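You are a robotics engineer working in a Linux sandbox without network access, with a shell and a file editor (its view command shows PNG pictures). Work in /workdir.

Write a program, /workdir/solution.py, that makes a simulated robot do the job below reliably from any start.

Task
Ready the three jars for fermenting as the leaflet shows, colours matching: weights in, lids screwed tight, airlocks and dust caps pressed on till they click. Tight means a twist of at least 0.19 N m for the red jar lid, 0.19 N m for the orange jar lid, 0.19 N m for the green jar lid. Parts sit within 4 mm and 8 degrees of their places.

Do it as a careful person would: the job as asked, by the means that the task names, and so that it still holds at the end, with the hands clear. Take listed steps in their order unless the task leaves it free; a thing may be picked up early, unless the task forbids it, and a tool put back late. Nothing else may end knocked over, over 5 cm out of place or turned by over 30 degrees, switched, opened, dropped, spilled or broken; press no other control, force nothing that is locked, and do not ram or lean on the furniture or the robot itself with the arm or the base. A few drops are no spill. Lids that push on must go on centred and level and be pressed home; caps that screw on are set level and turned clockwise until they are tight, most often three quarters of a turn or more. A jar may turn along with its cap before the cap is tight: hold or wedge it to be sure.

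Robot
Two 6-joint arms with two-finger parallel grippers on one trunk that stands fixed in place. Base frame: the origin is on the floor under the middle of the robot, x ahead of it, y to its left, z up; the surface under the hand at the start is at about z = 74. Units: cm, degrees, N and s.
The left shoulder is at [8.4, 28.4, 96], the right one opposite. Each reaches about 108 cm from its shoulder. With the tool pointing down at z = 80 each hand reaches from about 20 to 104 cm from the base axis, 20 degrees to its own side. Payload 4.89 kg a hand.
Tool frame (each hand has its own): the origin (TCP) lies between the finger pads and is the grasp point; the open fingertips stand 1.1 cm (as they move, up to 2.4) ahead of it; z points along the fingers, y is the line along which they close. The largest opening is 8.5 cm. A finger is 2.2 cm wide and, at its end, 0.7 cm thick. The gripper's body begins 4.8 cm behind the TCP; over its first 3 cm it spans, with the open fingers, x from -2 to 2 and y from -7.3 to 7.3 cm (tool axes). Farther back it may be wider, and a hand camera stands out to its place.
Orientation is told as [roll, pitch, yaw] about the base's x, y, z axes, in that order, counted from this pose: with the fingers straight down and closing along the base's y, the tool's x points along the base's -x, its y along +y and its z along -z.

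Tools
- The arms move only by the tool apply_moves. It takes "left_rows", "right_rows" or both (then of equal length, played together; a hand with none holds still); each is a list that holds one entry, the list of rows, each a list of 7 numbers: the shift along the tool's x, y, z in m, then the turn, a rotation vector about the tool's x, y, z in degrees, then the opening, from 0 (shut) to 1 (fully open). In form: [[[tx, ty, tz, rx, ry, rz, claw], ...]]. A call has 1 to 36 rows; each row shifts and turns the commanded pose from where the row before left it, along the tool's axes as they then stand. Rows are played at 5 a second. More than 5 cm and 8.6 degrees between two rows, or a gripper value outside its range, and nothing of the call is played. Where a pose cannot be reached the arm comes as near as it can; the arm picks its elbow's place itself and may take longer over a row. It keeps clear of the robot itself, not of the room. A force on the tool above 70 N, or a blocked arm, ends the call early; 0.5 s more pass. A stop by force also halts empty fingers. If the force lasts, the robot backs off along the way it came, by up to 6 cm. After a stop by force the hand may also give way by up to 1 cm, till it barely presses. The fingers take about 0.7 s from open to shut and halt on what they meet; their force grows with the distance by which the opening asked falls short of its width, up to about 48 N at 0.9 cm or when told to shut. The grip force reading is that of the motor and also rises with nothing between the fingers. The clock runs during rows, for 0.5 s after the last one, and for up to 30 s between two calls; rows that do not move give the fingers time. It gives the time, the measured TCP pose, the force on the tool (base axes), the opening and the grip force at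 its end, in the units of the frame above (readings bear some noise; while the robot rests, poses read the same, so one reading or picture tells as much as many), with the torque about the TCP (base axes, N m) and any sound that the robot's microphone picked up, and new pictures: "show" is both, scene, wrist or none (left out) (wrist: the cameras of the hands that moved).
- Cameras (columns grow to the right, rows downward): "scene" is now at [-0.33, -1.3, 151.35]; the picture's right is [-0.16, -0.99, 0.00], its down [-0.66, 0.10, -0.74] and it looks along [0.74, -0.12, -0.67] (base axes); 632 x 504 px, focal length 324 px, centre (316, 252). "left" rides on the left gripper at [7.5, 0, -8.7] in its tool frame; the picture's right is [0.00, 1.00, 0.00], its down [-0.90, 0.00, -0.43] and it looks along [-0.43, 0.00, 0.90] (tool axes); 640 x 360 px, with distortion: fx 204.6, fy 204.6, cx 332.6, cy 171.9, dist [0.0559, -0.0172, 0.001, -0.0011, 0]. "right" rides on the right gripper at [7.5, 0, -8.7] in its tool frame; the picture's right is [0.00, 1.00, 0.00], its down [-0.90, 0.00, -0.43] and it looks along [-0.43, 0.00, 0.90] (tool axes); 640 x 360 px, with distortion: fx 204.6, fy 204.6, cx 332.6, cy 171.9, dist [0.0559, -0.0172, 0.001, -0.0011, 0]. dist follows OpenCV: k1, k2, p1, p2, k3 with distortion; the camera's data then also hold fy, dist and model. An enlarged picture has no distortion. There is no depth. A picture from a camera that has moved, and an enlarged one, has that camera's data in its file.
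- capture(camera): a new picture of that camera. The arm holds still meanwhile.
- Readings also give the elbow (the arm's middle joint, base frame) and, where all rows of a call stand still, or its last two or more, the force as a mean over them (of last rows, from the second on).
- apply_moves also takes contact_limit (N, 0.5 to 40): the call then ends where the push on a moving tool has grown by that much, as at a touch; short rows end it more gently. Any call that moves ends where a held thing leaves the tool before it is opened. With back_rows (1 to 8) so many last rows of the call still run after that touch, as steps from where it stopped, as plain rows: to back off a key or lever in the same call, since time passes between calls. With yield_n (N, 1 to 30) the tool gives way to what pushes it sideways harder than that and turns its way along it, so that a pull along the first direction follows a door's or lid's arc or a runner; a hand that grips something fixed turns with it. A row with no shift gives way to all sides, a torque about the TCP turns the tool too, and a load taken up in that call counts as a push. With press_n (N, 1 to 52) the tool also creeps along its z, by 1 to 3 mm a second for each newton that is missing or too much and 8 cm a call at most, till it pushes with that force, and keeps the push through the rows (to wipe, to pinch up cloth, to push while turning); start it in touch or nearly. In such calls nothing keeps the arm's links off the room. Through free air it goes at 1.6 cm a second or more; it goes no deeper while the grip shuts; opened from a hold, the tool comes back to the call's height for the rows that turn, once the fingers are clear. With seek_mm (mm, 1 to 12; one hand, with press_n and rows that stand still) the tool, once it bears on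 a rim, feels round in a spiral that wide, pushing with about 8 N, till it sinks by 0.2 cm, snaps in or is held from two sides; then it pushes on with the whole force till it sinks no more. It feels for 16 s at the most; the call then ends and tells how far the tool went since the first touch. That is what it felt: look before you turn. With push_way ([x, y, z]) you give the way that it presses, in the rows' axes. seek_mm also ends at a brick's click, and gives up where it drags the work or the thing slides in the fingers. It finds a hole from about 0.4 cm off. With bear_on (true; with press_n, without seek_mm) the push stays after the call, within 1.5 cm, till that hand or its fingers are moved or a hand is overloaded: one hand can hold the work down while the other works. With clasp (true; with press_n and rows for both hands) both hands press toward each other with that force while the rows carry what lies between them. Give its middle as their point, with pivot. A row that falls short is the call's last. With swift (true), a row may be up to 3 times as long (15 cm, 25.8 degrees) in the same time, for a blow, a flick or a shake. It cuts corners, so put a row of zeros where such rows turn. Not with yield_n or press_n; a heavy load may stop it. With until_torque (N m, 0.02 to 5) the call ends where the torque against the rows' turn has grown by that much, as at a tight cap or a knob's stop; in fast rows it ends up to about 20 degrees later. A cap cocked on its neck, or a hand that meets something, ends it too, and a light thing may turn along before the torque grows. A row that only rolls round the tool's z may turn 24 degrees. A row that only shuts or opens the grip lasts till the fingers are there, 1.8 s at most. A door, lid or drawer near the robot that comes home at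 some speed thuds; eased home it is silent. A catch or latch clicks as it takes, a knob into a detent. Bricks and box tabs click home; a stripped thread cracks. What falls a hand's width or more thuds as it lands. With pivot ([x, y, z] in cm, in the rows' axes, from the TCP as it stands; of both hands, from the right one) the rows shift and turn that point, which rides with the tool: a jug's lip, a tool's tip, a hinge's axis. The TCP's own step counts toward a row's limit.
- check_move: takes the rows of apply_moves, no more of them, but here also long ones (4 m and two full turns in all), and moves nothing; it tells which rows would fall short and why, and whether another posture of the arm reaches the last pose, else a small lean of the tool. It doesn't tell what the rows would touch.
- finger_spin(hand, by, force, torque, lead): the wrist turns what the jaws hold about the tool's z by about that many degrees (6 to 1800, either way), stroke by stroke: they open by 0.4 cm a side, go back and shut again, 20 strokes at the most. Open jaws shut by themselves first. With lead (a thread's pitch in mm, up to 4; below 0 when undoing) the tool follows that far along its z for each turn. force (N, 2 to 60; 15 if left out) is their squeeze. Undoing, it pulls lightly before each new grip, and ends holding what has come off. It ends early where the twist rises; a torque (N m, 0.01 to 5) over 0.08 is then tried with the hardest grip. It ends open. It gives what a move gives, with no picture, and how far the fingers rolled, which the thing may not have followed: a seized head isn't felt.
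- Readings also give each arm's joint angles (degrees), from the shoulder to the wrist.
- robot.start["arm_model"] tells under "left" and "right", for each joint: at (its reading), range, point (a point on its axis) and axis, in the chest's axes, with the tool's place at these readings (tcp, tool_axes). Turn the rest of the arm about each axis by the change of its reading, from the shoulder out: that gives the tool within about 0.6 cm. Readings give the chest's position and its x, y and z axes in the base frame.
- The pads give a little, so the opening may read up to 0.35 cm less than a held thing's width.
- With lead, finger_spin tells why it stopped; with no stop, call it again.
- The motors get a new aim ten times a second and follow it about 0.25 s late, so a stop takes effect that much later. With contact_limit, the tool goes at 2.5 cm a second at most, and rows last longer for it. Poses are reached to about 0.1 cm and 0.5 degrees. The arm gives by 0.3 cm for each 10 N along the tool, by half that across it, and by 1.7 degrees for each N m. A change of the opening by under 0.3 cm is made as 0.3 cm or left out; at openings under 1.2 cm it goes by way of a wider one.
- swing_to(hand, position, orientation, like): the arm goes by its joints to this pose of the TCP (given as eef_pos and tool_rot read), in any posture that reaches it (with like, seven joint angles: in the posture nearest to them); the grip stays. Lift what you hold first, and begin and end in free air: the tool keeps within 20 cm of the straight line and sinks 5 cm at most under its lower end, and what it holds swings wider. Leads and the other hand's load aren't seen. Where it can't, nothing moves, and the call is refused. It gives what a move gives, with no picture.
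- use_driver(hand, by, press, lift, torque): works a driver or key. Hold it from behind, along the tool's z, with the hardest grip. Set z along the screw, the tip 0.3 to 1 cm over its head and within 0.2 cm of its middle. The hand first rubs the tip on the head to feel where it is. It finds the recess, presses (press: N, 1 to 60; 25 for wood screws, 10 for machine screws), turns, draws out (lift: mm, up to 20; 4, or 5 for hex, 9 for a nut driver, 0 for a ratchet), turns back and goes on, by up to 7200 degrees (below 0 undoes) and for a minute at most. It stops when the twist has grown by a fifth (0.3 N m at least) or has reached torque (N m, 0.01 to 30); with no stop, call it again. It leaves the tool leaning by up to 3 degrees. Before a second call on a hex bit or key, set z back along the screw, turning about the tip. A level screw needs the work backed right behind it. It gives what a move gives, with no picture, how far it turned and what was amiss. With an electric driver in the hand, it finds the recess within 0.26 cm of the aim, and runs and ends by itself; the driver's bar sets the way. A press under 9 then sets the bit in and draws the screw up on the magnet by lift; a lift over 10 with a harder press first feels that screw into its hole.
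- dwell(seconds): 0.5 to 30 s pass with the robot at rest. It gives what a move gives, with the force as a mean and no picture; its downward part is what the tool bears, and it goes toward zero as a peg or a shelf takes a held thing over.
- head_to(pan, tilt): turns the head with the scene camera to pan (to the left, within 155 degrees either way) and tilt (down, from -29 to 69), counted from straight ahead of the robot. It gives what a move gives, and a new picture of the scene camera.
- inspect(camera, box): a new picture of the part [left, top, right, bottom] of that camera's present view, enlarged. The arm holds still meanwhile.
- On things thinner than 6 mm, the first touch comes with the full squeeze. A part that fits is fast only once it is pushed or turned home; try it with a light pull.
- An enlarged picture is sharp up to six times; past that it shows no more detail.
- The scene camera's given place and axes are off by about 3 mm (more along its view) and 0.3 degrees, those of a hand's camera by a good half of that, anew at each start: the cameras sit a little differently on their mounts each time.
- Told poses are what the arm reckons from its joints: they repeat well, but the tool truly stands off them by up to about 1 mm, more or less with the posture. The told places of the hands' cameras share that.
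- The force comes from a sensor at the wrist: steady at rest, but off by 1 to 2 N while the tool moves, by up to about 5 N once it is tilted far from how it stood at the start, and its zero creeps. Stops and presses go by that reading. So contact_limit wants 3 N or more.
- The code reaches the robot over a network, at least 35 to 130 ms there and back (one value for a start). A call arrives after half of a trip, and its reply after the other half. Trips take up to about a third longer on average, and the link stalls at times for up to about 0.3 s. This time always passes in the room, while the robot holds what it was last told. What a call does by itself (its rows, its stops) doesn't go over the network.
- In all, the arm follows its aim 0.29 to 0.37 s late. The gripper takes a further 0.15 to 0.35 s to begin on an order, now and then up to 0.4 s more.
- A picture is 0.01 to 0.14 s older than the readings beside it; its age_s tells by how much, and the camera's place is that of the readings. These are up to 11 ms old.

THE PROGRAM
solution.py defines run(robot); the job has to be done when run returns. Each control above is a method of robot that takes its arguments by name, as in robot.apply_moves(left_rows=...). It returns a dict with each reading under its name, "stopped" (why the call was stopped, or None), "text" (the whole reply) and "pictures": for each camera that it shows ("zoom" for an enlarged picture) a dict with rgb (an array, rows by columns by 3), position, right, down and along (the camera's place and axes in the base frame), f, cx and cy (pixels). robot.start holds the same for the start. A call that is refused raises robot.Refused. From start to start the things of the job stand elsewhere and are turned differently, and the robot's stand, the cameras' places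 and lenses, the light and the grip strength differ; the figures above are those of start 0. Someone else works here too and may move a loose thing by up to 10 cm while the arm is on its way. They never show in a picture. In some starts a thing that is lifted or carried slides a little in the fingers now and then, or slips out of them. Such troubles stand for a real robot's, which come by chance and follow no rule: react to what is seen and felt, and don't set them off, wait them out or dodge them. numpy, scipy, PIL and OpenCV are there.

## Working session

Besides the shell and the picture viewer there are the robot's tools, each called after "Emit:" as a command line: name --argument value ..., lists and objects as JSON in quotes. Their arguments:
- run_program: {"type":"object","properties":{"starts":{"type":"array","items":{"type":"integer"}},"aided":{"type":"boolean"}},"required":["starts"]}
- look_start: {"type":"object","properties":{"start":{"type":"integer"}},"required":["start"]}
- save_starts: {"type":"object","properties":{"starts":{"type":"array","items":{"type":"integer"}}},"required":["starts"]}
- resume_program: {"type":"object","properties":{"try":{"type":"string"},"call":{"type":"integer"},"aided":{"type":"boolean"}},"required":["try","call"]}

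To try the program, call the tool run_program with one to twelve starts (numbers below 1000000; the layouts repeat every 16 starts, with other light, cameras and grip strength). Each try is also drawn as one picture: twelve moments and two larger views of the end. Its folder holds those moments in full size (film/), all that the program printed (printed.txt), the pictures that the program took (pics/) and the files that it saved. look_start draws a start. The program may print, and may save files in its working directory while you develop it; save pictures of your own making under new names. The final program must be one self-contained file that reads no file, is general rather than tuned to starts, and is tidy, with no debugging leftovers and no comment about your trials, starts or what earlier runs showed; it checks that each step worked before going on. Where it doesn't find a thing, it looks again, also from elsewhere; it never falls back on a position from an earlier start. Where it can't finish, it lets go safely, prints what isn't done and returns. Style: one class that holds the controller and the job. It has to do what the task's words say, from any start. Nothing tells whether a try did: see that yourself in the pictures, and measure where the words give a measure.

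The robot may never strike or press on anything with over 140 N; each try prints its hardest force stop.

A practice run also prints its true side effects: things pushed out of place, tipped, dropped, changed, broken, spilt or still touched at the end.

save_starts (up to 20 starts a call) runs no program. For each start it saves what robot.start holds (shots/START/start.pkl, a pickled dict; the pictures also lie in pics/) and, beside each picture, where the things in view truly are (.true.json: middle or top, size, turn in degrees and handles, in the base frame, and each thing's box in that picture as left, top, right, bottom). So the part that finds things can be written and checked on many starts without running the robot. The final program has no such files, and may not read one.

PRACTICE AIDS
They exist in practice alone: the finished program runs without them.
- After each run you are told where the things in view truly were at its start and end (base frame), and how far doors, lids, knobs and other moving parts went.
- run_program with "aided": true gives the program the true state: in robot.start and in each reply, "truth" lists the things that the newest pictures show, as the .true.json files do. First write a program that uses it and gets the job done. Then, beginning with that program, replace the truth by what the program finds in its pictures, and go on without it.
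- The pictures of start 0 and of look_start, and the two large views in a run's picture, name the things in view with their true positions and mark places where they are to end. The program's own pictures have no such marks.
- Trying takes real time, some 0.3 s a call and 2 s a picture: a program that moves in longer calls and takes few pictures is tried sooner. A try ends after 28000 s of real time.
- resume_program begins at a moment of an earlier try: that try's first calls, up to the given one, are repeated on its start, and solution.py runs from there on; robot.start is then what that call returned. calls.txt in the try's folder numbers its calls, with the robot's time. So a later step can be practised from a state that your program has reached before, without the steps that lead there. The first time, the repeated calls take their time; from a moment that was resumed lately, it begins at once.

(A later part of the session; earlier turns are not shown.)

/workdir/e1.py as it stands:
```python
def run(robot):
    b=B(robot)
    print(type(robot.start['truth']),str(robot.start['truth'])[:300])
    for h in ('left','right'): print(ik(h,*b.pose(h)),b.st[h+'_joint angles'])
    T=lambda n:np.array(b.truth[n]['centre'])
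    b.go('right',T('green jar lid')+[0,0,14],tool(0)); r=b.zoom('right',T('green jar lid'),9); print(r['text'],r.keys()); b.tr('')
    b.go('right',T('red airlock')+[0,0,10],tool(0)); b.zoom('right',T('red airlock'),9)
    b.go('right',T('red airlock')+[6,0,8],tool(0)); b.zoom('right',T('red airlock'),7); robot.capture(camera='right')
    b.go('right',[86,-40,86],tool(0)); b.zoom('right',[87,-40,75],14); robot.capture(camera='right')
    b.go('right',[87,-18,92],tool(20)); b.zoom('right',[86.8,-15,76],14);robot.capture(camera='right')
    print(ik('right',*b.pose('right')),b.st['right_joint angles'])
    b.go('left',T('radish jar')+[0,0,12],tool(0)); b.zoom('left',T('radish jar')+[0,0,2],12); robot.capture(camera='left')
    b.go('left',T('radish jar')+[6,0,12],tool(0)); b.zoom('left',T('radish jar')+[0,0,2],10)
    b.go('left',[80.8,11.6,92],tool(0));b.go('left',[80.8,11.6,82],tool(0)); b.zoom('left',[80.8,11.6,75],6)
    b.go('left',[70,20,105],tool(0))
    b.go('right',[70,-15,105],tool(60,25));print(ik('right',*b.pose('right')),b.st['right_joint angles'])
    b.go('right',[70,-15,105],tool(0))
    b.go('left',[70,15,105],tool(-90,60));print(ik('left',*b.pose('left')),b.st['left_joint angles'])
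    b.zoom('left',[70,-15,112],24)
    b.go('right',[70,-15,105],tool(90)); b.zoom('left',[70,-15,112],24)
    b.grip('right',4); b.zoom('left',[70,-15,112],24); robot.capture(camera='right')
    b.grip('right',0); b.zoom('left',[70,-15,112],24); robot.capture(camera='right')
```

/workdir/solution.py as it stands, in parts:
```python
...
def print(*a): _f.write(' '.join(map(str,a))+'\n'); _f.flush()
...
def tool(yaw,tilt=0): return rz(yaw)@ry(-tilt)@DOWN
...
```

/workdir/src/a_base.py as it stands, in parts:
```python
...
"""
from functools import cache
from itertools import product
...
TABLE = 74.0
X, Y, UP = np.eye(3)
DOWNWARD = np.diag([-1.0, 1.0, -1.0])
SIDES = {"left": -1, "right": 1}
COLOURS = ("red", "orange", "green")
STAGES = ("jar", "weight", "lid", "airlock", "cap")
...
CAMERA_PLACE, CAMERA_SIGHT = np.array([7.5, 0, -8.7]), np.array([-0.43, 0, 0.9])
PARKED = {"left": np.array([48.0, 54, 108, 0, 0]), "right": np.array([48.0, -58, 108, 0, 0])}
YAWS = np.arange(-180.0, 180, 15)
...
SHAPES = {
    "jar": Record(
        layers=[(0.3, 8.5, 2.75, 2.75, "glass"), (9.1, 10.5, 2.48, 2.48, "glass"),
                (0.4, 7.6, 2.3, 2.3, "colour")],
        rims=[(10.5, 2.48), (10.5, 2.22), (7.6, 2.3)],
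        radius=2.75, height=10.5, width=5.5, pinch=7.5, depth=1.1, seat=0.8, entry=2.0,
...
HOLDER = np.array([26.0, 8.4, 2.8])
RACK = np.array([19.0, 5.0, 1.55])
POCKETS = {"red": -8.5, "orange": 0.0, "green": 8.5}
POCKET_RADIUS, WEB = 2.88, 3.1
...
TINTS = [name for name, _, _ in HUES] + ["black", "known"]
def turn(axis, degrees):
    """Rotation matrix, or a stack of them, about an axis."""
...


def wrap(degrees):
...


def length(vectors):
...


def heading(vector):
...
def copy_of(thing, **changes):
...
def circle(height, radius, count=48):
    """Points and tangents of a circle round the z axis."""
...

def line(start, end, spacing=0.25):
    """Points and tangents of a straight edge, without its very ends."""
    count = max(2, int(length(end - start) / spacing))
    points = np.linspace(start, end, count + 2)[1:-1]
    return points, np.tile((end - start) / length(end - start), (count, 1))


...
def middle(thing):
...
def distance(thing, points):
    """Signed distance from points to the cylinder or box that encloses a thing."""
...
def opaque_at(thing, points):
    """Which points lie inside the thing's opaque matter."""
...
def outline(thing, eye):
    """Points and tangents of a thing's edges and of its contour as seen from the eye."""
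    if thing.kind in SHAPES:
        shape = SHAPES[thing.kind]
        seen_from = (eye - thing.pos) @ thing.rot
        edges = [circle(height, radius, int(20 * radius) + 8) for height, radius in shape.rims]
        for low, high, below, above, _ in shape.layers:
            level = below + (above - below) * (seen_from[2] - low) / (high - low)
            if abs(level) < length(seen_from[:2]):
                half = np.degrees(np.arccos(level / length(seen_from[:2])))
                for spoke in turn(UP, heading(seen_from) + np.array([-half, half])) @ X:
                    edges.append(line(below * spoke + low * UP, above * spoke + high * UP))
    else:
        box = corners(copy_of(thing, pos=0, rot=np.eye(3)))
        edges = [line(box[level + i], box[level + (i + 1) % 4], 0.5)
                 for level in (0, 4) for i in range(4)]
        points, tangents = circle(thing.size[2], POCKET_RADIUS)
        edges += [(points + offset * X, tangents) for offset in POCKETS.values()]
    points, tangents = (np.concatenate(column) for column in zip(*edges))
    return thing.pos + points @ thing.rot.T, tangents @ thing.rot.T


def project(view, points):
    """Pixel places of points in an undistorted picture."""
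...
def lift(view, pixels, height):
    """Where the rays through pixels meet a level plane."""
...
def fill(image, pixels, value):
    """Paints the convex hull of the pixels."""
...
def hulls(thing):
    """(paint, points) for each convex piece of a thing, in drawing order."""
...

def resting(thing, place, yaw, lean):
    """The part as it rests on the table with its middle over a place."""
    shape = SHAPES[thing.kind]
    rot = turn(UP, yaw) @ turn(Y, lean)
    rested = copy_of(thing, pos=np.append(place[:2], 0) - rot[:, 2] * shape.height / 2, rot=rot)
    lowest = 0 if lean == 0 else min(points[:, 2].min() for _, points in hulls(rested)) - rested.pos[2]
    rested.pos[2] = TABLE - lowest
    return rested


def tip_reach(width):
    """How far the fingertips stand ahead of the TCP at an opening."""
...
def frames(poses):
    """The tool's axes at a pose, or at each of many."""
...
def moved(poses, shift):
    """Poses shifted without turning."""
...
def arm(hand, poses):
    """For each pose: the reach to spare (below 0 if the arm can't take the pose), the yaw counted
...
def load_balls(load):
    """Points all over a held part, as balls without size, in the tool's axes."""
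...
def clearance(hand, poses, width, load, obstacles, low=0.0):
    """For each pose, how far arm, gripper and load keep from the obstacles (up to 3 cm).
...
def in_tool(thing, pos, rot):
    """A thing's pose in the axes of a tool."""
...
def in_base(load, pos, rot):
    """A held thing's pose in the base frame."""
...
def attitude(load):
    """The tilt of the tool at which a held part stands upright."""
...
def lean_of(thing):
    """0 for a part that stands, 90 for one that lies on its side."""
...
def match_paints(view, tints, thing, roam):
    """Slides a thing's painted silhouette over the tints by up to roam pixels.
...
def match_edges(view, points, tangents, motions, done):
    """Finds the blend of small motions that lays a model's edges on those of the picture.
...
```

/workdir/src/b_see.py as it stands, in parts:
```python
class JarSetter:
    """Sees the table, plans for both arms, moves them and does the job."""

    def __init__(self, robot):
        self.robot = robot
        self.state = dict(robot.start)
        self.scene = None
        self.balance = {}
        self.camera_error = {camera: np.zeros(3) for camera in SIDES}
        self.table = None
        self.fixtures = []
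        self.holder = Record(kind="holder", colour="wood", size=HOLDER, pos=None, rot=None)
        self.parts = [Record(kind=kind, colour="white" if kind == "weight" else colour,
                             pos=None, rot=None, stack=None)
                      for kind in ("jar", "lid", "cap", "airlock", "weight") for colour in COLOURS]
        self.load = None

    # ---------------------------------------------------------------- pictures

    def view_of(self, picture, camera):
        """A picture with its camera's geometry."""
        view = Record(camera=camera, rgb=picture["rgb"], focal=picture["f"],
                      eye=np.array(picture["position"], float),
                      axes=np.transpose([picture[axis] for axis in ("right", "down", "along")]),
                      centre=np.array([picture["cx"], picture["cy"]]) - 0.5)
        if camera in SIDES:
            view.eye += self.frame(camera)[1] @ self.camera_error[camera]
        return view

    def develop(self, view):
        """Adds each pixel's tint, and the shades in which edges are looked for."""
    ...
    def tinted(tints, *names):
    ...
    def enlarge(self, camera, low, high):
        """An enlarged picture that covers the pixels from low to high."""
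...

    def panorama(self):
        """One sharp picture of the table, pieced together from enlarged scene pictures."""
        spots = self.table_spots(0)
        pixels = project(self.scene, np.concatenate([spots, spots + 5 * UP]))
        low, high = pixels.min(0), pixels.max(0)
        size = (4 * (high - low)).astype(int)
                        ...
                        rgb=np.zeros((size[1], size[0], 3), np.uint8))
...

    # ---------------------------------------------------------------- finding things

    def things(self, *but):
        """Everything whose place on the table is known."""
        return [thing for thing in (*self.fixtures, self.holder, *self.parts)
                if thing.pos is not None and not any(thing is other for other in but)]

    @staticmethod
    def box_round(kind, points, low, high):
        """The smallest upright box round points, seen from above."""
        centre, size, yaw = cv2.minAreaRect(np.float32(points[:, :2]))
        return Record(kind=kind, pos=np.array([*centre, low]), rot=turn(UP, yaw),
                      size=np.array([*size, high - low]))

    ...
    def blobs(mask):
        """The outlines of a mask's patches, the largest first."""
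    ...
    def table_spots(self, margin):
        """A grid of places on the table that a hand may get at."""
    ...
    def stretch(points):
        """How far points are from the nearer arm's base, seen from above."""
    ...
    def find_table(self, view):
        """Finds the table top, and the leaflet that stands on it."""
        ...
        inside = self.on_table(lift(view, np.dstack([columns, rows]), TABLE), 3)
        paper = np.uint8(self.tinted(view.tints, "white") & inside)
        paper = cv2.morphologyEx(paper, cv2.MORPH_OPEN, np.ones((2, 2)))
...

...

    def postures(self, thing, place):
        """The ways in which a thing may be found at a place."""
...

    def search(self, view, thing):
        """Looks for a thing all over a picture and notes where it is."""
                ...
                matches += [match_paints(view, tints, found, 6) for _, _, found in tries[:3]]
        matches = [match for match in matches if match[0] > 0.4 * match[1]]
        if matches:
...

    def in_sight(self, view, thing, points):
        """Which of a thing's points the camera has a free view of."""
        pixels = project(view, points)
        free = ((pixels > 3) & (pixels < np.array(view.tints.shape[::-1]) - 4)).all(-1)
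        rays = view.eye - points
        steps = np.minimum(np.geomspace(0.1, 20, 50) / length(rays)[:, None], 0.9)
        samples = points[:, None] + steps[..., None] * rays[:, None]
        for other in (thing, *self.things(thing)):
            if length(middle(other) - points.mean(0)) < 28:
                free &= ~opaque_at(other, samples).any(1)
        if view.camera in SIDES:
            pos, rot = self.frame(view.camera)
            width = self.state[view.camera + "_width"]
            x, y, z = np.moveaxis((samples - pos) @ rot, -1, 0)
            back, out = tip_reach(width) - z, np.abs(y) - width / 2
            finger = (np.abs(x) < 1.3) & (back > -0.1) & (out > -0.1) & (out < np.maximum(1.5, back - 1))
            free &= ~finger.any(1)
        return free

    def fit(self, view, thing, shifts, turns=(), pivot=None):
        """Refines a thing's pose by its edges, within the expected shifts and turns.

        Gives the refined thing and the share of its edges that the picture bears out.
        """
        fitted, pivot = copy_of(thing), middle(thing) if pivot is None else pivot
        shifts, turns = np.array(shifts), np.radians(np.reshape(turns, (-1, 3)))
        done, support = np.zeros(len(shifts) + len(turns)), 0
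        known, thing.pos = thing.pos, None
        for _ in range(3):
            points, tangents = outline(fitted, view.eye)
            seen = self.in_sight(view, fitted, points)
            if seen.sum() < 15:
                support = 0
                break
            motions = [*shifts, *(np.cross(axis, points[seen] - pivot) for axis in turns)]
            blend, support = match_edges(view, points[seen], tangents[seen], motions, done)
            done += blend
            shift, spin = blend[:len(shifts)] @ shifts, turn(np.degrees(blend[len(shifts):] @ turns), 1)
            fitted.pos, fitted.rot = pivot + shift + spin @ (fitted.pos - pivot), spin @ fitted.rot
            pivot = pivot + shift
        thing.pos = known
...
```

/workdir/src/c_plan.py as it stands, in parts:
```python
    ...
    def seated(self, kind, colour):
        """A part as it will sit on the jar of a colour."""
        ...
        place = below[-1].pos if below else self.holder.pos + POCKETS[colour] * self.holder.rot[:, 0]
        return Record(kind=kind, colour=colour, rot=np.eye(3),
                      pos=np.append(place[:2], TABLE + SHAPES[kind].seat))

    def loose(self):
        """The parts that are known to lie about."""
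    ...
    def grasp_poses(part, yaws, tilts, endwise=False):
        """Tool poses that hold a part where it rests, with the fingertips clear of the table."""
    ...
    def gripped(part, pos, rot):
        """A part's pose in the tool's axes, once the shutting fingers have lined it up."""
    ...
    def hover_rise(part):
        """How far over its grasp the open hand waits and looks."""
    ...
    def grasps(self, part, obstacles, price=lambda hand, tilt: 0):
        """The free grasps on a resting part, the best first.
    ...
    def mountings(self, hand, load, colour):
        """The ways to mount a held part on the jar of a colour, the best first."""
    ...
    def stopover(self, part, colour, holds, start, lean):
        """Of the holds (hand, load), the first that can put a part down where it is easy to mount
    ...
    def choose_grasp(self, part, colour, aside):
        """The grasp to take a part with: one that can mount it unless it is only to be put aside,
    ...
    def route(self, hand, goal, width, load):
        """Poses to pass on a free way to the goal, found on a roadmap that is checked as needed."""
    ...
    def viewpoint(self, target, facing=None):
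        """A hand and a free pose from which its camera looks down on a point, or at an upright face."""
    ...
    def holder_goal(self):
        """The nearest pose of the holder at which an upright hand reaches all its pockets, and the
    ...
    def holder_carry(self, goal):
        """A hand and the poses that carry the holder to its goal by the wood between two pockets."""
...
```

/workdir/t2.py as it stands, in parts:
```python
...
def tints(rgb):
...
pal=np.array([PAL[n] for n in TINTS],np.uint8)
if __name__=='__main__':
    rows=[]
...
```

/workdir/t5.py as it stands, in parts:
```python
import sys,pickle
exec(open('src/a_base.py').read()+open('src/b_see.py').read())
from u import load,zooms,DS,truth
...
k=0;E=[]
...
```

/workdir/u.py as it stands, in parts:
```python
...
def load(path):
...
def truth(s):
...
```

```bash
cd /workdir && python - <<'E'
s=open('src/b_see.py').read()
a=s.index("    def __init__"); b=s.index("    # ---------------------------------------------------------------- pictures")
s=s[:a]+'''    def __init__(self, robot):
        self.robot = robot
        self.state = dict(robot.start)
        self.opening = {hand: min(self.state[hand + "_width"], 8.5) for hand in SIDES}
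        self.camera_error = {camera: np.zeros(3) for camera in ("scene", *SIDES)}
        self.balance = {}
        self.scene = self.table = self.load = None
        self.leaflet = Record(pos=None)
        self.rack = Record(kind="rack", colour="wood", size=RACK, pos=None, stack=None)
        self.holder = Record(kind="holder", colour="wood", size=HOLDER, pos=None, stack=None)
        self.parts = [Record(kind=kind, colour="white" if kind == "weight" else colour, pos=None,
                             stack=None, mishaps=0)
                      for kind in ("jar", "lid", "cap", "airlock", "weight") for colour in COLOURS]
        self.stacks = {colour: [] for colour in COLOURS}
        self.kept_clear = []
        self.clicked = False

'''+s[b:]
s=s.replace('''        if camera in SIDES:
            view.eye += self.frame(camera)[1] @ self.camera_error[camera]
''','''        view.eye += (self.frame(camera)[1] if camera in SIDES else np.eye(3)) @ self.camera_error[camera]
''')
s=s.replace('''    def panorama(self):''','''    def look(self, hand, points, margin=1.5):
        """An enlarged picture from a hand's camera that shows these points."""
        pos, rot = self.frame(hand)
        lens = self.robot.start["pictures"][hand]
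        axes = np.transpose([Y, np.cross(CAMERA_SIGHT, Y), CAMERA_SIGHT])
        camera = Record(eye=pos + rot @ CAMERA_PLACE, axes=rot @ axes, focal=lens["f"],
                        centre=np.array([lens["cx"], lens["cy"]]))
        pixels = project(camera, points)
        border = margin * camera.focal / length(points - camera.eye).mean()
        return self.develop(self.enlarge(hand, pixels.min(0) - border, pixels.max(0) + border))

    def panorama(self):''')
s=s.replace('''    # ---------------------------------------------------------------- finding things
''','''    def calibrate(self, hand):
        """Finds how a hand's camera sits on its mount from where it shows the open finger pads."""
        edges = [line(np.multiply(start, (1, side, 1)), np.multiply(end, (1, side, 1)), 10)
                 for start, end in PAD_EDGES for side in (-1, 1)]
        pos, rot = self.frame(hand)
        points, tangents = (np.concatenate(column) @ rot.T for column in zip(*edges))
        view, motions, done = self.look(hand, pos + points), 0.2 * rot.T, np.zeros(3)
        for _ in range(3):
            blend, support = match_edges(view, pos + points + done @ motions, tangents, motions, done)
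            done += blend
        if support > 0.7:
            self.camera_error[hand] -= 0.2 * done

    # ---------------------------------------------------------------- finding things
''')
s=s.replace("(*self.fixtures, self.holder, *self.parts)","(self.leaflet, self.rack, self.holder, *self.parts)")
a=s.index("        paper = np.uint8(self.tinted"); b=s.index("    def postures")
s=s[:a]+'''        paper = cv2.medianBlur(np.uint8(self.tinted(view.tints, "white") & inside), 5)
        for blob in self.blobs(cv2.morphologyEx(paper, cv2.MORPH_CLOSE, np.ones((1, 9))))[:1]:
            foot = lift(view, [(column, blob[blob[:, 0] == column, 1].max() + 1)
                               for column in np.unique(blob[:, 0])], TABLE)
            straight = max((foot[length(np.cross(foot - a, b - a)) < 0.7 * length(b - a)]
                            for a, b in product(foot[::5], foot[2::5])), key=len, default=foot)
            along = straight[-1] - straight[0]
            if length(along) > 15:
                along /= length(along)
                ends = np.array([straight[0] - 2 * along, straight[-1] + 2 * along])
                ground = np.concatenate([ends, ends + 16 * np.cross(UP, along)])
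                self.leaflet = self.box_round("leaflet", ground, TABLE, TABLE + 28)

    def unexplained(self, view, *but):
        """A picture's tints, with whatever is already accounted for blanked."""
        known = np.ones_like(view.tints)
        spots = self.table_spots(-2)
        fill(known, project(view, spots[(spots - view.eye) @ view.axes[:, 2] > 3]), 0)
        for thing in self.things(*but):
            for paint, points in hulls(thing):
                if paint != "glass" and ((points - view.eye) @ view.axes[:, 2]).max() > 3:
                    fill(known, project(view, points), 2 if thing is self.rack else 1)
        known[(known == 2) & self.tinted(view.tints, *COLOURS)] = 0
        return np.where(known, np.uint8(TINTS.index("known")), view.tints)

    def share_of(self, view, thing, *tints):
        """The share of a thing's coloured matter that shows in these tints."""
        mask = np.zeros_like(view.tints)
        for paint, points in hulls(thing):
            if paint == "colour":
                fill(mask, project(view, points), 1)
        return self.tinted(view.tints[mask > 0], *tints).sum() / max(mask.sum(), 1)

    @staticmethod
'''+s[b:].replace("def postures(self, thing, place)","def postures(thing, place)")
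a=s.index("        matches = [match for match in matches if"); b=s.index("    def in_sight")
s=s[:a]+'''        best = 0
        for gain, full, found in matches:
            if gain > max(0.35 * full, best):
                fitted, support = self.fit_resting(view, found, 0.3)
                if support > 0.55 and gain * support > best:
                    best = gain * support
                    self.place(thing, fitted)
        return best > 0

    def place(self, thing, pose):
        """Notes a thing's new pose; the holder keeps its sense and takes its jars along."""
        rot = pose.rot
        if thing is self.holder and hasattr(thing, "rot"):
            rot = rot if rot[:, 0] @ thing.rot[:, 0] > 0 else turn(UP, 180) @ rot
            for colour, stack in self.stacks.items():
                pocket = pose.pos + POCKETS[colour] * rot[:, 0]
                for part in stack:
                    if length((part.pos - pocket)[:2]) > 0.3:
                        part.pos = np.append(pocket[:2], part.pos[2])
        thing.pos, thing.rot = pose.pos, rot

'''+s[b:]
a=s.index("    def in_sight")
s=s[:a]+'''    def in_sight(self, view, thing, points):
        """Which of a thing's points the camera has a free view of."""
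        pixels = project(view, points)
        free = ((pixels > 3) & (pixels < np.array(view.tints.shape[::-1]) - 4)).all(-1)
        rays = view.eye - points
        steps = np.minimum(np.geomspace(0.1, 20, 50) / length(rays)[:, None], 0.9)
        samples = points[:, None] + steps[..., None] * rays[:, None]
        held = [self.held()] if self.load else []
        for other in [thing] + [other for other in self.things() + held if other.name != thing.name]:
            if distance(other, samples[0]).min() < np.ptp(points, axis=0).max():
                free &= ~opaque_at(other, samples).any(1)
        if view.camera in SIDES:
            pos, rot = self.frame(view.camera)
            width = self.width(view.camera)
            x, y, z = np.moveaxis((samples - pos) @ rot, -1, 0)
            back, out = tip_reach(width) - z, np.abs(y) - width / 2
            finger = (np.abs(x) < 1.3) & (back > -0.1) & (out > -0.1) & (out < np.maximum(1.5, back - 1))
            free &= ~finger.any(1)
        return free

    def fit(self, view, thing, shifts, turns=(), pivot=None):
        """Refines a thing's pose by its edges, within the expected shifts and turns.

        Gives the refined thing, and from 0 to about 1 how well the picture bears it out.
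        """
        fitted, pivot = copy_of(thing), middle(thing) if pivot is None else pivot
        shifts, turns = np.array(shifts), np.reshape(turns, (-1, 3))
        done = np.zeros(len(shifts) + len(turns))
        for _ in range(3):
            points, tangents = outline(fitted, view.eye)
            seen = self.in_sight(view, fitted, points)
            if seen.sum() < 15:
                return copy_of(thing), 0
            motions = [*shifts, *(np.cross(np.radians(axis), points[seen] - pivot) for axis in turns)]
            blend, support = match_edges(view, points[seen], tangents[seen], motions, done)
            done += blend
            shift, spin = blend[:len(shifts)] @ shifts, turn(blend[len(shifts):] @ turns, 1)
            fitted.pos, fitted.rot = pivot + shift + spin @ (fitted.pos - pivot), spin @ fitted.rot
            pivot = pivot + shift
        return fitted, support / (0.6 if thing.kind == "jar" else 1)

    def fit_resting(self, view, thing, spread):
        """Refines the pose of a thing that can only have slid and swung round on what bears it."""
        swing = 6 * spread if thing.kind not in SHAPES else 20 * spread if lean_of(thing) == 90 else 0
        return self.fit(view, thing, [spread * X, spread * Y], [swing * UP] if swing else [])

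    def refind(self, view, thing):
        """Finds a thing again close to where it was; tells whether it is there."""
        roam = 1.5 * view.focal / length(middle(thing) - view.eye)
        gain, full, found = match_paints(view, view.tints, thing, roam)
        fitted, support = max((self.fit_resting(view, guess, 0.3) for guess in (thing, found)),
                              key=lambda result: result[1])
        there = gain > 0.2 * full and support > 0.55 and self.share_of(view, fitted, "table") < 0.15
        if there:
            self.place(thing, fitted)
        return there

    def label_votes(self, view):
        """Above 0 if the holder's labels show that its ends are told apart rightly, else below."""
        holder, votes = self.holder, 0
        side = np.sign((view.eye - holder.pos) @ holder.rot[:, 1])
        for end in (-1, 1):
            face = [(end * POCKETS["green"] + x, side * (HOLDER[1] / 2 + 0.05), z)
                    for x in np.linspace(-2.7, 2.7, 25) for z in np.linspace(0.8, 2.0, 6)]
            points = holder.pos + face @ holder.rot.T
            rays = view.eye - points
            seen = self.in_sight(view, holder, points) & (side * rays @ holder.rot[:, 1] > 0.2 * length(rays))
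            column, row = project(view, points[seen]).round().astype(int).T
            green, red, wood = (self.tinted(view.tints[row, column], *names).sum() / len(face) for names in (
                ("green", "pale green"), ("red", "pale red"), ("wood", "pale orange")))
            votes += side * 0.3 if wood > 0.7 else end * (green - red)
        return votes
'''
s=s.replace('''        return Record(kind=kind, pos=np.array([*centre, low]),''','''        return Record(kind=kind, name=kind, pos=np.array([*centre, low]),''')
s=s.replace('''        self.rack = Record(kind="rack", colour="wood", size=RACK, pos=None, stack=None)
        self.holder = Record(kind="holder", colour="wood", size=HOLDER, pos=None, stack=None)
        self.parts = [Record(kind=kind, colour="white" if kind == "weight" else colour, pos=None,
                             stack=None, mishaps=0)
                      for kind in ("jar", "lid", "cap", "airlock", "weight") for colour in COLOURS]
''','''        self.rack = Record(kind="rack", name="rack", colour="wood", size=RACK, pos=None)
        self.holder = Record(kind="holder", name="holder", colour="wood", size=HOLDER, pos=None)
        sorts = [(kind, f"{colour} {kind}", colour)
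                 for kind in ("jar", "lid", "cap", "airlock") for colour in COLOURS]
        sorts += [("weight", f"{rank} weight", "white") for rank in ("first", "second", "third")]
        self.parts = [Record(kind=kind, name=name, colour=colour, pos=None, stack=None, mishaps=0)
                      for kind, name, colour in sorts]
''')
open('src/b_see.py','w').write(s)

s=open('src/a_base.py').read()
s=s.replace('''def line(start, end, spacing=0.25):
    """Points and tangents of a straight edge, without its very ends."""
    count = max(2, int(length(end - start) / spacing))
''','''def line(start, end, count):
    """Points and tangents of a straight edge, without its very ends."""
''')
s=s.replace("edges.append(line(below * spoke + low * UP, above * spoke + high * UP))","edges.append(line(below * spoke + low * UP, above * spoke + high * UP,\n                                      min(2 + int(3 * (high - low)), 14)))")
s=s.replace('''        edges = [line(box[level + i], box[level + (i + 1) % 4], 0.5)
                 for level in (0, 4) for i in range(4)]
        points, tangents = circle(thing.size[2], POCKET_RADIUS)
        edges += [(points + offset * X, tangents) for offset in POCKETS.values()]
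''','''        edges = [line(box[level + i], box[level + (i + 1) % 4], int(thing.size[i % 2] * (1 + level / 4)))
                 for level in (0, 4) for i in range(4)]
        if thing.kind == "holder":
            points, tangents = circle(thing.size[2], POCKET_RADIUS)
            edges += [(points + offset * X, tangents) for offset in POCKETS.values()]
''')
s=s.replace('''

def resting(thing''','''

def surface(*things):
    """Points that span the things."""
    return np.concatenate([points for thing in things for _, points in hulls(thing)])


def resting(thing''')
s=s.replace("PARKED = {","""PAD_EDGES = [((1.1, 4.533, -2.3), (1.1, 4.533, 0.3)), ((1.1, 5.06, -2.3), (1.1, 5.06, -0.1)),
             ((1.1, 4.533, -2.509), (1.1, 5.06, -2.509)), ((1.1, 4.533, 0.979), (1.1, 5.06, 0.979)),
             ((-1.1, 4.355, -2.3), (-1.1, 4.355, 0.2))]
PARKED = {""")
open('src/a_base.py','w').write(s)
s=open('src/c_plan.py').read()
s=s.replace('Record(kind=kind, colour=colour, rot=np.eye(3),','Record(kind=kind, name="seat", colour=colour, rot=np.eye(3),')
open('src/c_plan.py','w').write(s)
E
cat > src/d_move.py <<'E'

    # ---------------------------------------------------------------- moving

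    def frame(self, hand):
        """The measured place and axes of a tool."""
        rot = Rotation.from_euler("xyz", self.state[hand + "_tool_rot"], degrees=True).as_matrix()
        return np.array(self.state[hand + "_eef_pos"], float), rot @ DOWNWARD

    def pose(self, hand):
        pos, rot = self.frame(hand)
        return np.array([*pos, heading(rot[:, 1]) - 90, np.degrees(np.arctan2(-rot[2, 0], -rot[2, 2]))])

    def width(self, hand):
        return self.state[hand + "_width"]

    def held(self):
        """The held part, in the base frame."""
        return in_base(self.load, *self.frame(self.load.hand))

    def play(self, hand, rows, **options):
        """Plays rows of shifts and turns; gives why they were stopped, if they were."""
        rows = [[*map(float, row), self.opening[hand] / 8.5] for row in rows]
        for first in range(0, len(rows), 36):
            reply = self.robot.apply_moves(**{hand + "_rows": [rows[first:first + 36]]}, **options)
            self.state.update(reply)
            self.clicked |= bool(re.search(r"heard:.*(snap|click)", reply["text"]))
            if reply["stopped"]:
                return reply["stopped"]
        return None

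    def follow(self, hand, poses, **options):
        """Moves through the poses, a row each; gives why it was stopped, if it was."""
        pos, rot = self.frame(hand)
        rows = []
        for pose, axes in zip(poses, frames(np.array(poses))):
            rows.append([*(pose[:3] - pos) @ rot / 100,
                         *Rotation.from_matrix(rot.T @ axes).as_rotvec(degrees=True)])
            pos, rot = pose[:3], axes
        stopped = self.play(hand, rows, **options)
        if self.load and ("left the tool" in (stopped or "") or self.width(hand) < self.load.width - 0.6):
            self.play(hand, np.zeros((5, 6)))
            if self.width(hand) < 0.7:
                part, self.load = self.load.part, None
                part.last_seen = pos
                raise RuntimeError(f"the {part.name} slipped out of the fingers")
        return stopped

    def glide(self, hand, goal, step=1.5, **options):
        """Moves straight to a pose close by; gives why it was stopped, if it was."""
        start = self.pose(hand)
        start[3] = goal[3] + wrap(start[3] - goal[3])
        count = int(max(length(goal[:3] - start[:3]) / step, length(goal[3:] - start[3:]) / 6)) + 1
        return self.follow(hand, np.linspace(start, goal, count + 1)[1:], **options)

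    def rise(self, hand, height):
        """Goes straight up, as far as asked or as the arm reaches."""
        poses = moved(np.tile(self.pose(hand), (8, 1)), np.linspace(height, 0, 8)[:, None] * UP)
        self.glide(hand, poses[np.argmax(arm(hand, poses)[0] > -0.3)], 1.2)

    def grip(self, hand, opening):
        self.opening[hand] = float(min(opening, 8.5))
        self.play(hand, np.zeros((2, 6)))

    def travel(self, hand, goal, opening=None):
        """Moves to a pose on a free way, with the other arm out of it."""
        other = next(name for name in SIDES if name != hand)
        if goal is not PARKED[hand]:
            self.park(other)
        if opening is not None:
            self.opening[hand] = float(opening)
        for _ in range(3):
            path = self.route(hand, goal, max(self.width(hand), self.opening[hand]), self.load)
            poses = []
            for start, end in zip(path, path[1:]):
                count = max(length(end[:3] - start[:3]) / 4, length(end[3:] - start[3:]) / 8)
                steps = np.cumsum([0.3, 0.6, *np.ones(max(0, int(count - 0.9))), 0.6, 0.3, 0.1])
                poses += [start + (end - start) * step / steps[-1] for step in steps]
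            if self.follow(hand, poses):
                break
            pos, rot = self.frame(hand)
            if length(pos - goal[:3]) < 0.7 and np.abs(rot - frames(goal)).max() < 0.04:
                return
        raise RuntimeError(f"the {hand} arm didn't get where it should")

    def park(self, hand):
        """Takes an empty hand off the table and out of the scene camera's view."""
        if length(self.frame(hand)[0] - PARKED[hand][:3]) > 3:
            self.travel(hand, PARKED[hand])

    def press(self, hand, force, rows):
        """Presses straight down with a force for some rows."""
        down = -self.frame(hand)[1][2]
        return self.play(hand, np.zeros((rows, 6)), press_n=force, push_way=down.tolist())
E
cat > src/e_job.py <<'E'

    # ---------------------------------------------------------------- keeping track of the table

    def missing(self):
        return [part for part in self.parts
                if part.pos is None and not (self.load and self.load.part is part)]

    def scan(self, view):
        """Looks in a picture for every part whose place isn't known."""
        for part in self.missing():
            self.search(view, part)

    def look_down(self, target, facing=None):
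        """Brings a hand's camera over a point and takes a wide picture round it."""
        hand, pose = self.viewpoint(target, facing)
        self.travel(hand, pose, 8.5)
        return self.look(hand, target[None], 15)

    def survey(self):
        """Checks with the scene camera where the loose things are."""
        for hand in SIDES:
            self.park(hand)
        view = self.panorama()
        for thing in (self.holder, self.rack):
            if thing.pos is None or self.share_of(view, thing, "table") > 0.15:
                self.search(view, thing)
        for part in self.loose():
            if self.share_of(view, part, "table") > 0.3 and not self.refind(view, part):
                part.last_seen, part.pos = part.pos, None
        self.scan(view)
        return view

    def hunt(self, everywhere):
        """Looks with the hand cameras for the missing parts: where they were last, behind the tall
        things, and if need be all over the table."""
        places = [part.last_seen for part in self.missing() if hasattr(part, "last_seen")]
        places += [lift(self.scene, project(self.scene, middle(thing)), TABLE)
                   for thing in self.things() if thing.kind in ("jar", "holder")]
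        if everywhere:
            places += list(self.table_spots(9))
        visited = []
        for place in places:
            place = np.append(place[:2], TABLE)
            if self.missing() and all(length(place - other) > 11 for other in visited):
                visited.append(place)
                with suppress(RuntimeError):
                    self.scan(self.look_down(place))

    def get_bearings(self):
        """Finds the table, the holder with its labels, and the parts."""
        for hand in SIDES:
            if self.width(hand) < 8.4:
                self.grip(hand, 8.5)
            self.calibrate(hand)
            self.glide(hand, PARKED[hand], 4)
        for pan, tilt in ((-5, 40), (20, 45), (-30, 45)):
            picture = self.robot.head_to(pan=pan, tilt=tilt)["pictures"]["scene"]
            self.scene = self.develop(self.view_of(picture, "scene"))
            self.find_table(self.scene)
            view = self.survey()
            if self.holder.pos is not None:
                break
        else:
            raise RuntimeError("the jar holder isn't to be seen")
        votes, coarse = self.label_votes(view), self.holder.pos
        across = self.holder.rot[:, 1] * -np.sign(self.holder.rot[0, 1])
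        for facing in (None, across, -across):
            view = self.look_down(self.holder.pos, facing)
            if self.refind(view, self.holder) or self.search(view, self.holder):
                votes += self.label_votes(view)
                if abs(votes) > 0.25:
                    break
        if votes < 0:
            self.holder.rot = turn(UP, 180) @ self.holder.rot
        if length(self.holder.pos - coarse) < 2.5:
            self.camera_error["scene"] = self.holder.pos - coarse
            for thing in self.things(self.holder) + [self.table]:
                thing.pos = thing.pos + self.camera_error["scene"]
        self.scan(view)
        self.hunt(everywhere=False)

    def watch(self, hand, part, margin):
        """Finds a loose part with a hand's camera, again and again till it lies still."""
        for _ in range(12):
            before = middle(part)
            view = self.look(hand, surface(part), margin)
            if not self.refind(view, part):
                view = self.look(hand, surface(part), 16)
                if not self.search(view, part):
                    part.last_seen, part.pos = part.pos, None
                    raise RuntimeError(f"the {part.name} is no longer where it was")
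            if length(middle(part) - before) < (0.5 if lean_of(part) == 90 else 1.5):
                break
            self.robot.dwell(seconds=1.5)
        return view

    # ---------------------------------------------------------------- taking up and putting down

    def take(self, part, grasp):
        """Takes a part up, looking at it from above and again between the open fingers."""
        hand, rise, lean = grasp.hand, self.hover_rise(part), lean_of(part)
        planned, axis = grasp.pose, heading(part.rot[:, 2])

        def aim():
            swing = wrap(heading(part.rot[:, 2]) - axis) if lean == 90 else 0
            pose = self.grasp_poses(part, [planned[3] + swing], [planned[4]], grasp.endwise)[0]
            column = np.array([moved(pose, height * UP) for height in (0, rise / 2, rise - 1)])
            if (lean_of(part) != lean or abs(swing) > 15 or length(pose[:2] - self.frame(hand)[0][:2]) > 1.8
                    or clearance(hand, column, grasp.opening, None, self.things(part)).min() < 0.1):
                raise RuntimeError(f"the {part.name} doesn't lie as the grasp was planned")
            return pose

        self.travel(hand, moved(planned, rise * UP), grasp.opening)
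        view = self.watch(hand, part, 4)
        for other in self.things(part, self.leaflet):
            if getattr(other, "stack", None) is None and distance(other, middle(part)) < 6:
                if self.in_sight(view, other, outline(other, view.eye)[0]).mean() > 0.4:
                    self.refind(view, other)
        self.glide(hand, moved(aim(), (rise - 1) * UP))
        try:
            if self.glide(hand, aim(), 0.45, contact_limit=5) and length((aim() - self.pose(hand))[:3]) > 0.3:
                raise RuntimeError(f"the fingers met something beside the {part.name}")
            self.watch(hand, part, 1.5)
            pose, (pos, rot) = aim(), self.frame(hand)
            if length(pose[:2] - pos[:2]) > 0.08:
                self.glide(hand, pose, 0.45, contact_limit=5)
            self.grip(hand, 0)
            if abs(self.width(hand) - grasp.width) > 0.45:
                self.grip(hand, grasp.opening)
                raise RuntimeError(f"the fingers didn't shut on the {part.name} as they should")
            self.load = copy_of(self.gripped(part, *self.frame(hand)), hand=hand, part=part, lean=lean,
                                width=self.width(hand), origin=part.pos)
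            part.pos = None
        finally:
            self.rise(hand, rise)

    def check_load(self, view):
        """Sees how the held part sits in the fingers; tells whether it has slid."""
        held, (pos, rot) = self.held(), self.frame(self.load.hand)
        pinch = held.pos + SHAPES[held.kind].pinch * held.rot[:, 2]
        fitted, support = max((self.fit(view, held, rot.T * [[spread], [0.04], [spread]], [swing * rot[:, 1]], pinch)
                               for spread, swing in ((0.15, 2), (0.5, 10))), key=lambda result: result[1])
        slid = length(surface(fitted) - surface(held)).max() > 0.25
        if support > 0.5 and slid:
            self.load = in_tool(fitted, pos, rot)
        return support > 0.5 and slid

    def let_go(self, opening, rise):
        """Opens the fingers and lifts the hand off the part."""
        hand, self.load = self.load.hand, None
        self.grip(hand, opening)
        self.rise(hand, rise)

    def put_aside(self, colour):
        """Puts the held part down at a free place, from where it can go on to its jar."""
        hand, part, lean = self.load.hand, self.load.part, self.load.lean
        for _ in range(4):
            _, way = self.stopover(part, colour, [(hand, self.load)], self.held().pos, lean)
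            put = in_base(self.load, way.pose[:3], frames(way.pose))
            self.travel(hand, way.look)
            if not self.check_load(self.look(hand, surface(self.held()))):
                break
        self.glide(hand, moved(way.pose, 0.8 * UP), 0.5, contact_limit=4)
        self.glide(hand, moved(way.pose, -0.6 * UP), 0.12, contact_limit=3)
        if self.frame(hand)[0][2] > way.pose[2] + 0.9:
            self.kept_clear.append(put)
            self.rise(hand, 3)
            raise RuntimeError(f"something lies where the {part.name} was to go")
        self.place(part, resting(part, middle(self.held()), heading(put.rot[:, 2]), lean))
        self.let_go(self.load.width + 1.2, 4)

    # ---------------------------------------------------------------- mounting

    def find_seat(self, view, colour):
        """Refines the place of what the next part goes into or onto."""
        below = [self.holder] + [part for part in self.stacks[colour] if part.kind != "weight"]
        fitted, support = self.fit_resting(view, below[-1], 0.25)
        if support > 0.55:
            self.place(below[-1], fitted)
        return support > 0.55

    def line_up(self, colour):
        """Brings the held part over its seat and sees both; gives the tool's yaw there, or None if
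        the part can't be mounted as it is held."""
        hand, kind = self.load.hand, self.load.kind
        for attempt in range(4):
            ways = self.mountings(hand, self.load, colour)
            if not ways:
                return None
            seat = self.seated(kind, colour)
            self.travel(hand, ways[0].look)
            view = self.look(hand, surface(self.held(), seat), 3 if kind == "jar" else 1.8)
            slid = self.check_load(view)
            if not self.find_seat(view, colour):
                view = self.look(hand, surface(self.holder), 8)
                if not self.refind(view, self.holder):
                    self.search(view, self.holder)
            elif not slid:
                return ways[0].pose[3]
        raise RuntimeError(f"the seat of the {self.load.name} isn't to be seen clearly")

    def insert(self, colour, yaw):
        """Lowers the held part into its seat, trying a little aside if it lands on the rim."""
        hand, shape = self.load.hand, SHAPES[self.load.kind]
        seat = self.seated(self.load.kind, colour).pos
        pose = np.array([0, 0, 0, yaw, attitude(self.load)])
        pose = moved(pose, seat - frames(pose) @ self.load.pos)
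        for aside in (0 * X, *circle(0, 0.17, 4)[0], *circle(0, 0.3, 6)[0]):
            self.glide(hand, moved(pose, aside + (shape.entry + 0.7) * UP), 1)
            error = (seat + aside - self.held().pos) * (1, 1, 0)
            if length(error) > 0.04:
                self.play(hand, [[*error @ self.frame(hand)[1] / 100, 0, 0, 0]])
            count = int((shape.entry + 1.1) / 0.16) + 1
            self.play(hand, [[*-0.0016 * self.frame(hand)[1][2], 0, 0, 0]] * count, contact_limit=3.5)
            if self.width(hand) < 0.7:
                break
            if self.held().pos[2] < seat[2] + min(shape.entry - 0.42, 0.8):
                return
            self.rise(hand, 0.8)
        self.rise(hand, 2.5)
        raise RuntimeError(f"the {self.load.name} doesn't go into its seat")

    def twist(self, hand, degrees, step, **options):
        """Turns the upright tool clockwise about the held lid's axis; gives the angle turned and
        whether the turn was stopped."""
        count, before = int(np.ceil(abs(degrees) / step)), self.state[hand + "_joint angles"][6]
        rot = self.frame(hand)[1]
        row = [0, 0, 0, 0, 0, degrees / count]
        stopped = self.play(hand, [row] * count, **options)
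        return abs(self.state[hand + "_joint angles"][6] - before), stopped

    def screw_down(self):
        """Screws the held lid tight. Pressing on it wedges the jar in its pocket."""
        hand, turned = self.load.hand, 0
        return True

    def press_home(self):
        """Presses the held airlock or cap down till it clicks, at last with the fingertips on its top."""
        hand, shape = self.load.hand, SHAPES[self.load.kind]
        start = self.frame(hand)[0][2]
        for force in (14, 22, 30, 38, 46):
            if not self.clicked and self.frame(hand)[0][2] > start - 0.35:
                self.press(hand, force, 4)
        self.press(hand, 3, 3)
        return self.clicked

    def mount(self, colour):
        """Mounts the held part on the jar of a colour; tells whether it can be, as it is held."""
        part, shape = self.load.part, SHAPES[self.load.kind]
        yaw = self.line_up(colour)
        if yaw is None:
            return False
        self.clicked = False
        self.insert(colour, yaw)
        part.fast = True
        if part.kind == "lid":
            part.fast = self.screw_down()
        elif part.kind in ("airlock", "cap"):
            part.fast = self.press_home()
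        self.place(part, self.seated(part.kind, colour))
        part.stack = colour
        self.stacks[colour].append(part)
        self.let_go(shape.width + (0.55 if part.kind == "weight" else 1.2), self.hover_rise(part))
        return True

    # ---------------------------------------------------------------- the job

    def shift(self, part, colour):
        """Moves a loose part to a free place, or else a neighbour that keeps the hands from it."""
        for thing in sorted(self.loose(), key=lambda other: other.mishaps + distance(other, middle(part)))[:4]:
            goal = thing.colour if thing.colour in COLOURS else colour
            grasp = self.choose_grasp(thing, goal, aside=True)
            if grasp:
                thing.mishaps += 1
                self.take(thing, grasp)
                return self.put_aside(goal)
        raise RuntimeError(f"no hand can get at the {part.name}")

    def fetch_holder(self):
        """One step toward having the holder where an upright hand reaches all its pockets."""
        goal, blockers = self.holder_goal()
        self.kept_clear = [goal]
        if blockers:
            return self.shift(blockers[0], "orange")
        hand, poses = self.holder_carry(goal)
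        if hand is None:
            return self.shift(self.holder, "orange")
        self.travel(hand, moved(poses[0], 4.5 * UP), WEB + 2)
        before = self.holder.pos
        view = self.look(hand, surface(self.holder))
        if not self.refind(view, self.holder) or length(self.holder.pos - before) > 0.6:
            self.search(view, self.holder)
            raise RuntimeError("the holder has moved")
        poses = moved(poses, self.holder.pos - before)
        if not self.glide(hand, poses[0], 0.45, contact_limit=5):
            self.grip(hand, 0)
            if abs(self.width(hand) - WEB) < 0.6:
                self.rise(hand, 0.6)
                self.glide(hand, moved(poses[1], 0.6 * UP), 0.5, contact_limit=8)
                self.glide(hand, moved(self.pose(hand), -UP), 0.12, contact_limit=4)
                self.place(self.holder, goal)
            self.grip(hand, WEB + 1.2)
        self.rise(hand, 4.5)
        view = self.look(hand, surface(self.holder))
        return self.refind(view, self.holder) or self.search(view, self.holder)

    def holder_in_reach(self):
        return all(self.stretch(self.seated("jar", colour).pos) < 89.4 for colour in COLOURS)

    def advance(self, kind):
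        """One step toward having a part of this kind on every jar."""
        level = STAGES.index(kind)
        options = [(grasp.cost + 3 * part.mishaps, part, colour, grasp)
                   for part in self.loose() for colour in COLOURS
                   if part.kind == kind and part.colour in (colour, "white") and len(self.stacks[colour]) == level
                   for grasp in [self.choose_grasp(part, colour, aside=False) or Record(cost=np.inf)]]
        if not options:
            self.survey()
            return self.hunt(everywhere=True)
        cost, part, colour, grasp = min(options, key=lambda option: option[0])
        if np.isinf(cost):
            return self.shift(part, colour)
        seat, fixed = self.seated(kind, colour), self.things(*self.loose())
        for other in self.loose() if grasp.direct and kind != "weight" else []:
            if other is not part and length((other.pos - seat.pos)[:2]) < 32:
                now, then = ([way.cost for way in self.grasps(other, obstacles)[:1]] or [99]
                             for obstacles in (fixed, fixed + [seat]))
                if then[0] > now[0] + 5:
                    return self.shift(other, colour)
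        part.mishaps += 1
        self.take(part, grasp)
        part.mishaps -= 1
        if not (grasp.direct and self.mount(colour)):
            self.put_aside(colour)

    def persist(self, step, finished):
        """Repeats a step till its aim is reached, sorting out what goes wrong on the way."""
        mishaps = 0
        for _ in range(30):
            if finished():
                return
            missing = len(self.missing())
            try:
                if self.load:
                    self.put_aside(self.load.colour if self.load.colour in COLOURS else "orange")
                step()
            except RuntimeError as mishap:
                print(f"Trying again: {mishap}.")
                mishaps += 1
                if mishaps > 10:
                    raise
                if len(self.missing()) > missing and not self.load:
                    self.survey()
                    self.hunt(everywhere=False)
        raise RuntimeError("the work makes no headway")

    def run(self):
        try:
            self.get_bearings()
            self.persist(self.fetch_holder, self.holder_in_reach)
            self.kept_clear = []
            for level, kind in enumerate(STAGES):
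                self.persist(lambda: self.advance(kind),
                             lambda: all(len(stack) > level for stack in self.stacks.values()))
        except (RuntimeError, self.robot.Refused) as trouble:
            print(f"Giving up: {trouble}.")
        for hand in SIDES:
            with suppress(RuntimeError, self.robot.Refused):
                self.park(hand)


def run(robot):
    JarSetter(robot).run()
E
sed -i 's/^from functools import cache/import re\nfrom contextlib import suppress\nfrom functools import cache/' src/a_base.py
cat > build.sh <<'E'
cat src/a_base.py src/b_see.py src/c_plan.py src/d_move.py src/e_job.py > main.py
if [ "$1" = final ]; then cp main.py solution.py; else cat main.py dev.py $@ > solution.py; fi
python -c "import solution"
E
chmod +x build.sh; touch dev.py; ./build.sh; wc -l main.py
```

```text
1461 main.py
```

```bash
cd /workdir; wc -l src/*; grep -h "^def \|^    def " main.py | sed 's/(.*//' | sort | uniq -d
cat > sim.py <<'E'
"""offline planning test: python sim.py layouts... (>=16: random layouts)"""
import sys,time,pickle,traceback
from main import *
from u import truth
np.set_printoptions(precision=1,suppress=True,linewidth=200)
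class Refused(Exception): pass
class Fake:
    Refused=Refused
    def __init__(s):
        s.p={h:PARKED[h][:3].copy() for h in SIDES}; s.R={h:DOWNWARD.copy() for h in SIDES}; s.w={h:8.5 for h in SIDES}; s.t=0; s.calls=0; s.floor=0; s.start=s.read()
    def read(s):
        d={'stopped':None,'text':''}
        for h in SIDES: d.update({h+'_eef_pos':s.p[h].copy(),h+'_tool_rot':Rotation.from_matrix(s.R[h]@DOWNWARD).as_euler('xyz',degrees=True),h+'_width':s.w[h]})
        return d
    def apply_moves(s,**k):
        s.calls+=1
        for h in SIDES:
            for r in k.get(h+'_rows',[[]])[0]:
                assert length(np.array(r[:3]))<=.05 and length(np.array(r[3:6]))<=8.6,r
                s.p[h]+=s.R[h]@r[:3]*100; s.R[h]=s.R[h]@turn(np.array(r[3:6]),1); s.w[h]=max(r[6]*8.5,s.floor); s.t+=.2
        s.t+=.6; return s.read()
def layout(n):
    if n<16:
        T=truth(n); L={}
        h=[t for t in T if 'holder' in t['name']][0]; L['holder']=(h['centre'],h['yaw'])
        L['rack']=([90.3,{0:-43.6,11:-25.4,6:-34.2}.get(n,h['centre'][1]-30.3)],-90); L['leaf']=({0:104.3,2:102.5,6:103,7:103.5}.get(n,107),h['centre'][1]-5)
        ws=iter(('first','second','third'))
        for t in T:
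            m=t['name'].replace('radish','red').replace('carrot','orange').replace('bean','green').replace('jar lid','lid').replace('dust ','')
            if 'weight' in m: m=next(ws)+' weight'
            L[m]=(t['centre'],t['yaw'],t['tilt'])
        return L
    g=np.random.default_rng(n); hy=g.uniform(-24,5)
    return dict(holder=([g.uniform(80,92),hy],g.choice([-90+g.uniform(-6,6),g.uniform(-180,180)])),rack=([90.3,hy-30.3],-90),leaf=(g.uniform(106,109),hy-5),g=g)
class Sim(JarSetter):
    def setup(s,n):
        L=layout(n); s.log=[]
        s.table=Record(kind='table',pos=np.array([94,L['holder'][0][1]-6,71.]),rot=np.eye(3),size=np.array([73,129.,3]))
        s.leaflet=Record(kind='leaflet',name='leaflet',pos=np.array([L['leaf'][0]+8,L['leaf'][1],74]),rot=np.eye(3),size=np.array([16,44,28.]))
        for t in(s.holder,s.rack): t.pos=np.array([*L[t.name][0][:2],74.]); t.rot=turn(UP,L[t.name][1])
        for p in s.parts:
            if p.name in L:
                c,y,t=L[p.name]; r=resting(p,np.array(c),y,90*round(t/90)); r.pos[2]+=.7*(p.kind=='airlock' and t<45)
            else:
                g=L.get('g') or np.random.default_rng(0); hy=s.holder.pos[1]
                lo,hi={'jar':(-5,50),'weight':(-12,45),'lid':(-55,8),'airlock':(-48,0),'cap':(-35,30)}[p.kind]
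                while True:
                    r=resting(p,np.array([g.uniform(65,106),hy+g.uniform(lo,hi)]),g.uniform(0,360),90*(p.kind=='airlock'))
                    if s.stretch(r.pos)<104 and min(distance(o,load_balls(r)[:,:3]).min() for o in s.things())>1.3: break
            p.pos,p.rot=r.pos,r.rot
    def get_bearings(s): pass
    def look(s,*a): return Record(eye=np.array([0,0,150.]))
    def watch(s,*a): return s.look()
    def in_sight(s,*a): return np.zeros(1)
    def refind(s,*a): return True
    def find_seat(s,*a): return True
    def check_load(s,*a): return False
    def check_mounted(s,*a): return True
    def spot_is_bare(s,*a): return True
    def final_check(s): return True
    def screw_down(s): return True
    def press_home(s): return True
    def take(s,p,g):
        s.robot.floor=g.width; s.log.append(f"{p.name[0]}{p.kind[0].upper()}:{g.hand[0]}{g.pose[4]:.0f}{'E'*int(g.endwise)}({g.cost:.0f})"); super().take(p,g)
    def put_aside(s,c):
        p=s.load.part; super().put_aside(c); s.log[-1]+=f'>[{p.pos[0]:.0f},{p.pos[1]:.0f}]'
    def holder_carry(s,g):
        r=super().holder_carry(g); s.robot.floor=WEB; s.log.append(f'HOLDER{r[0]} {length(g.pos-s.holder.pos):.1f}cm {wrap(heading(g.rot[:,0])-heading(s.holder.rot[:,0])):.0f}deg'); return r
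if __name__=='__main__':
  brief=sys.argv[1]=='-b'
  for n in map(int,sys.argv[1+brief:]):
    J=Sim(Fake()); J.setup(n); t=time.time()
    try: J.run()
    except Exception: traceback.print_exc()
    ok=sum(map(len,J.stacks.values()))==15
    print(n,'OK' if ok else 'FAIL',f'cpu{time.time()-t:.0f} sim{J.robot.t:.0f} ops{len(J.log)}',' '.join(x for x in J.log if not ok or not brief and('>' in x or 'HOLD' in x or int(x.split('(')[1].split(')')[0])>9)),flush=True)
E
timeout 500 python sim.py 0 1 2 3
```

```text
  418 src/a_base.py
  297 src/b_see.py
  280 src/c_plan.py
   93 src/d_move.py
  373 src/e_job.py
 1461 total
0 OK cpu4 sim414 ops17 tW:l0(14)>[72,18] sW:l0(15)>[80,10]
1 OK cpu10 sim482 ops21 HOLDERright 1.6cm 0deg fW:l0(14)>[78,12] tW:l30(16)>[80,10] sW:l45(18)>[80,10] rL:r15(15)>[72,-15] oL:r30(16)>[72,-12]
2 OK cpu7 sim448 ops18 rA:r-15(18)>[83,16] oJ:l30(10) tW:l0(14)>[72,18] fW:l15(15)>[72,15]
3 OK cpu4 sim372 ops17 rJ:l45(10) gL:r15(15)>[78,-48] oL:r15(15)>[78,-48] oA:r-45(11) gA:r-30(14)
```

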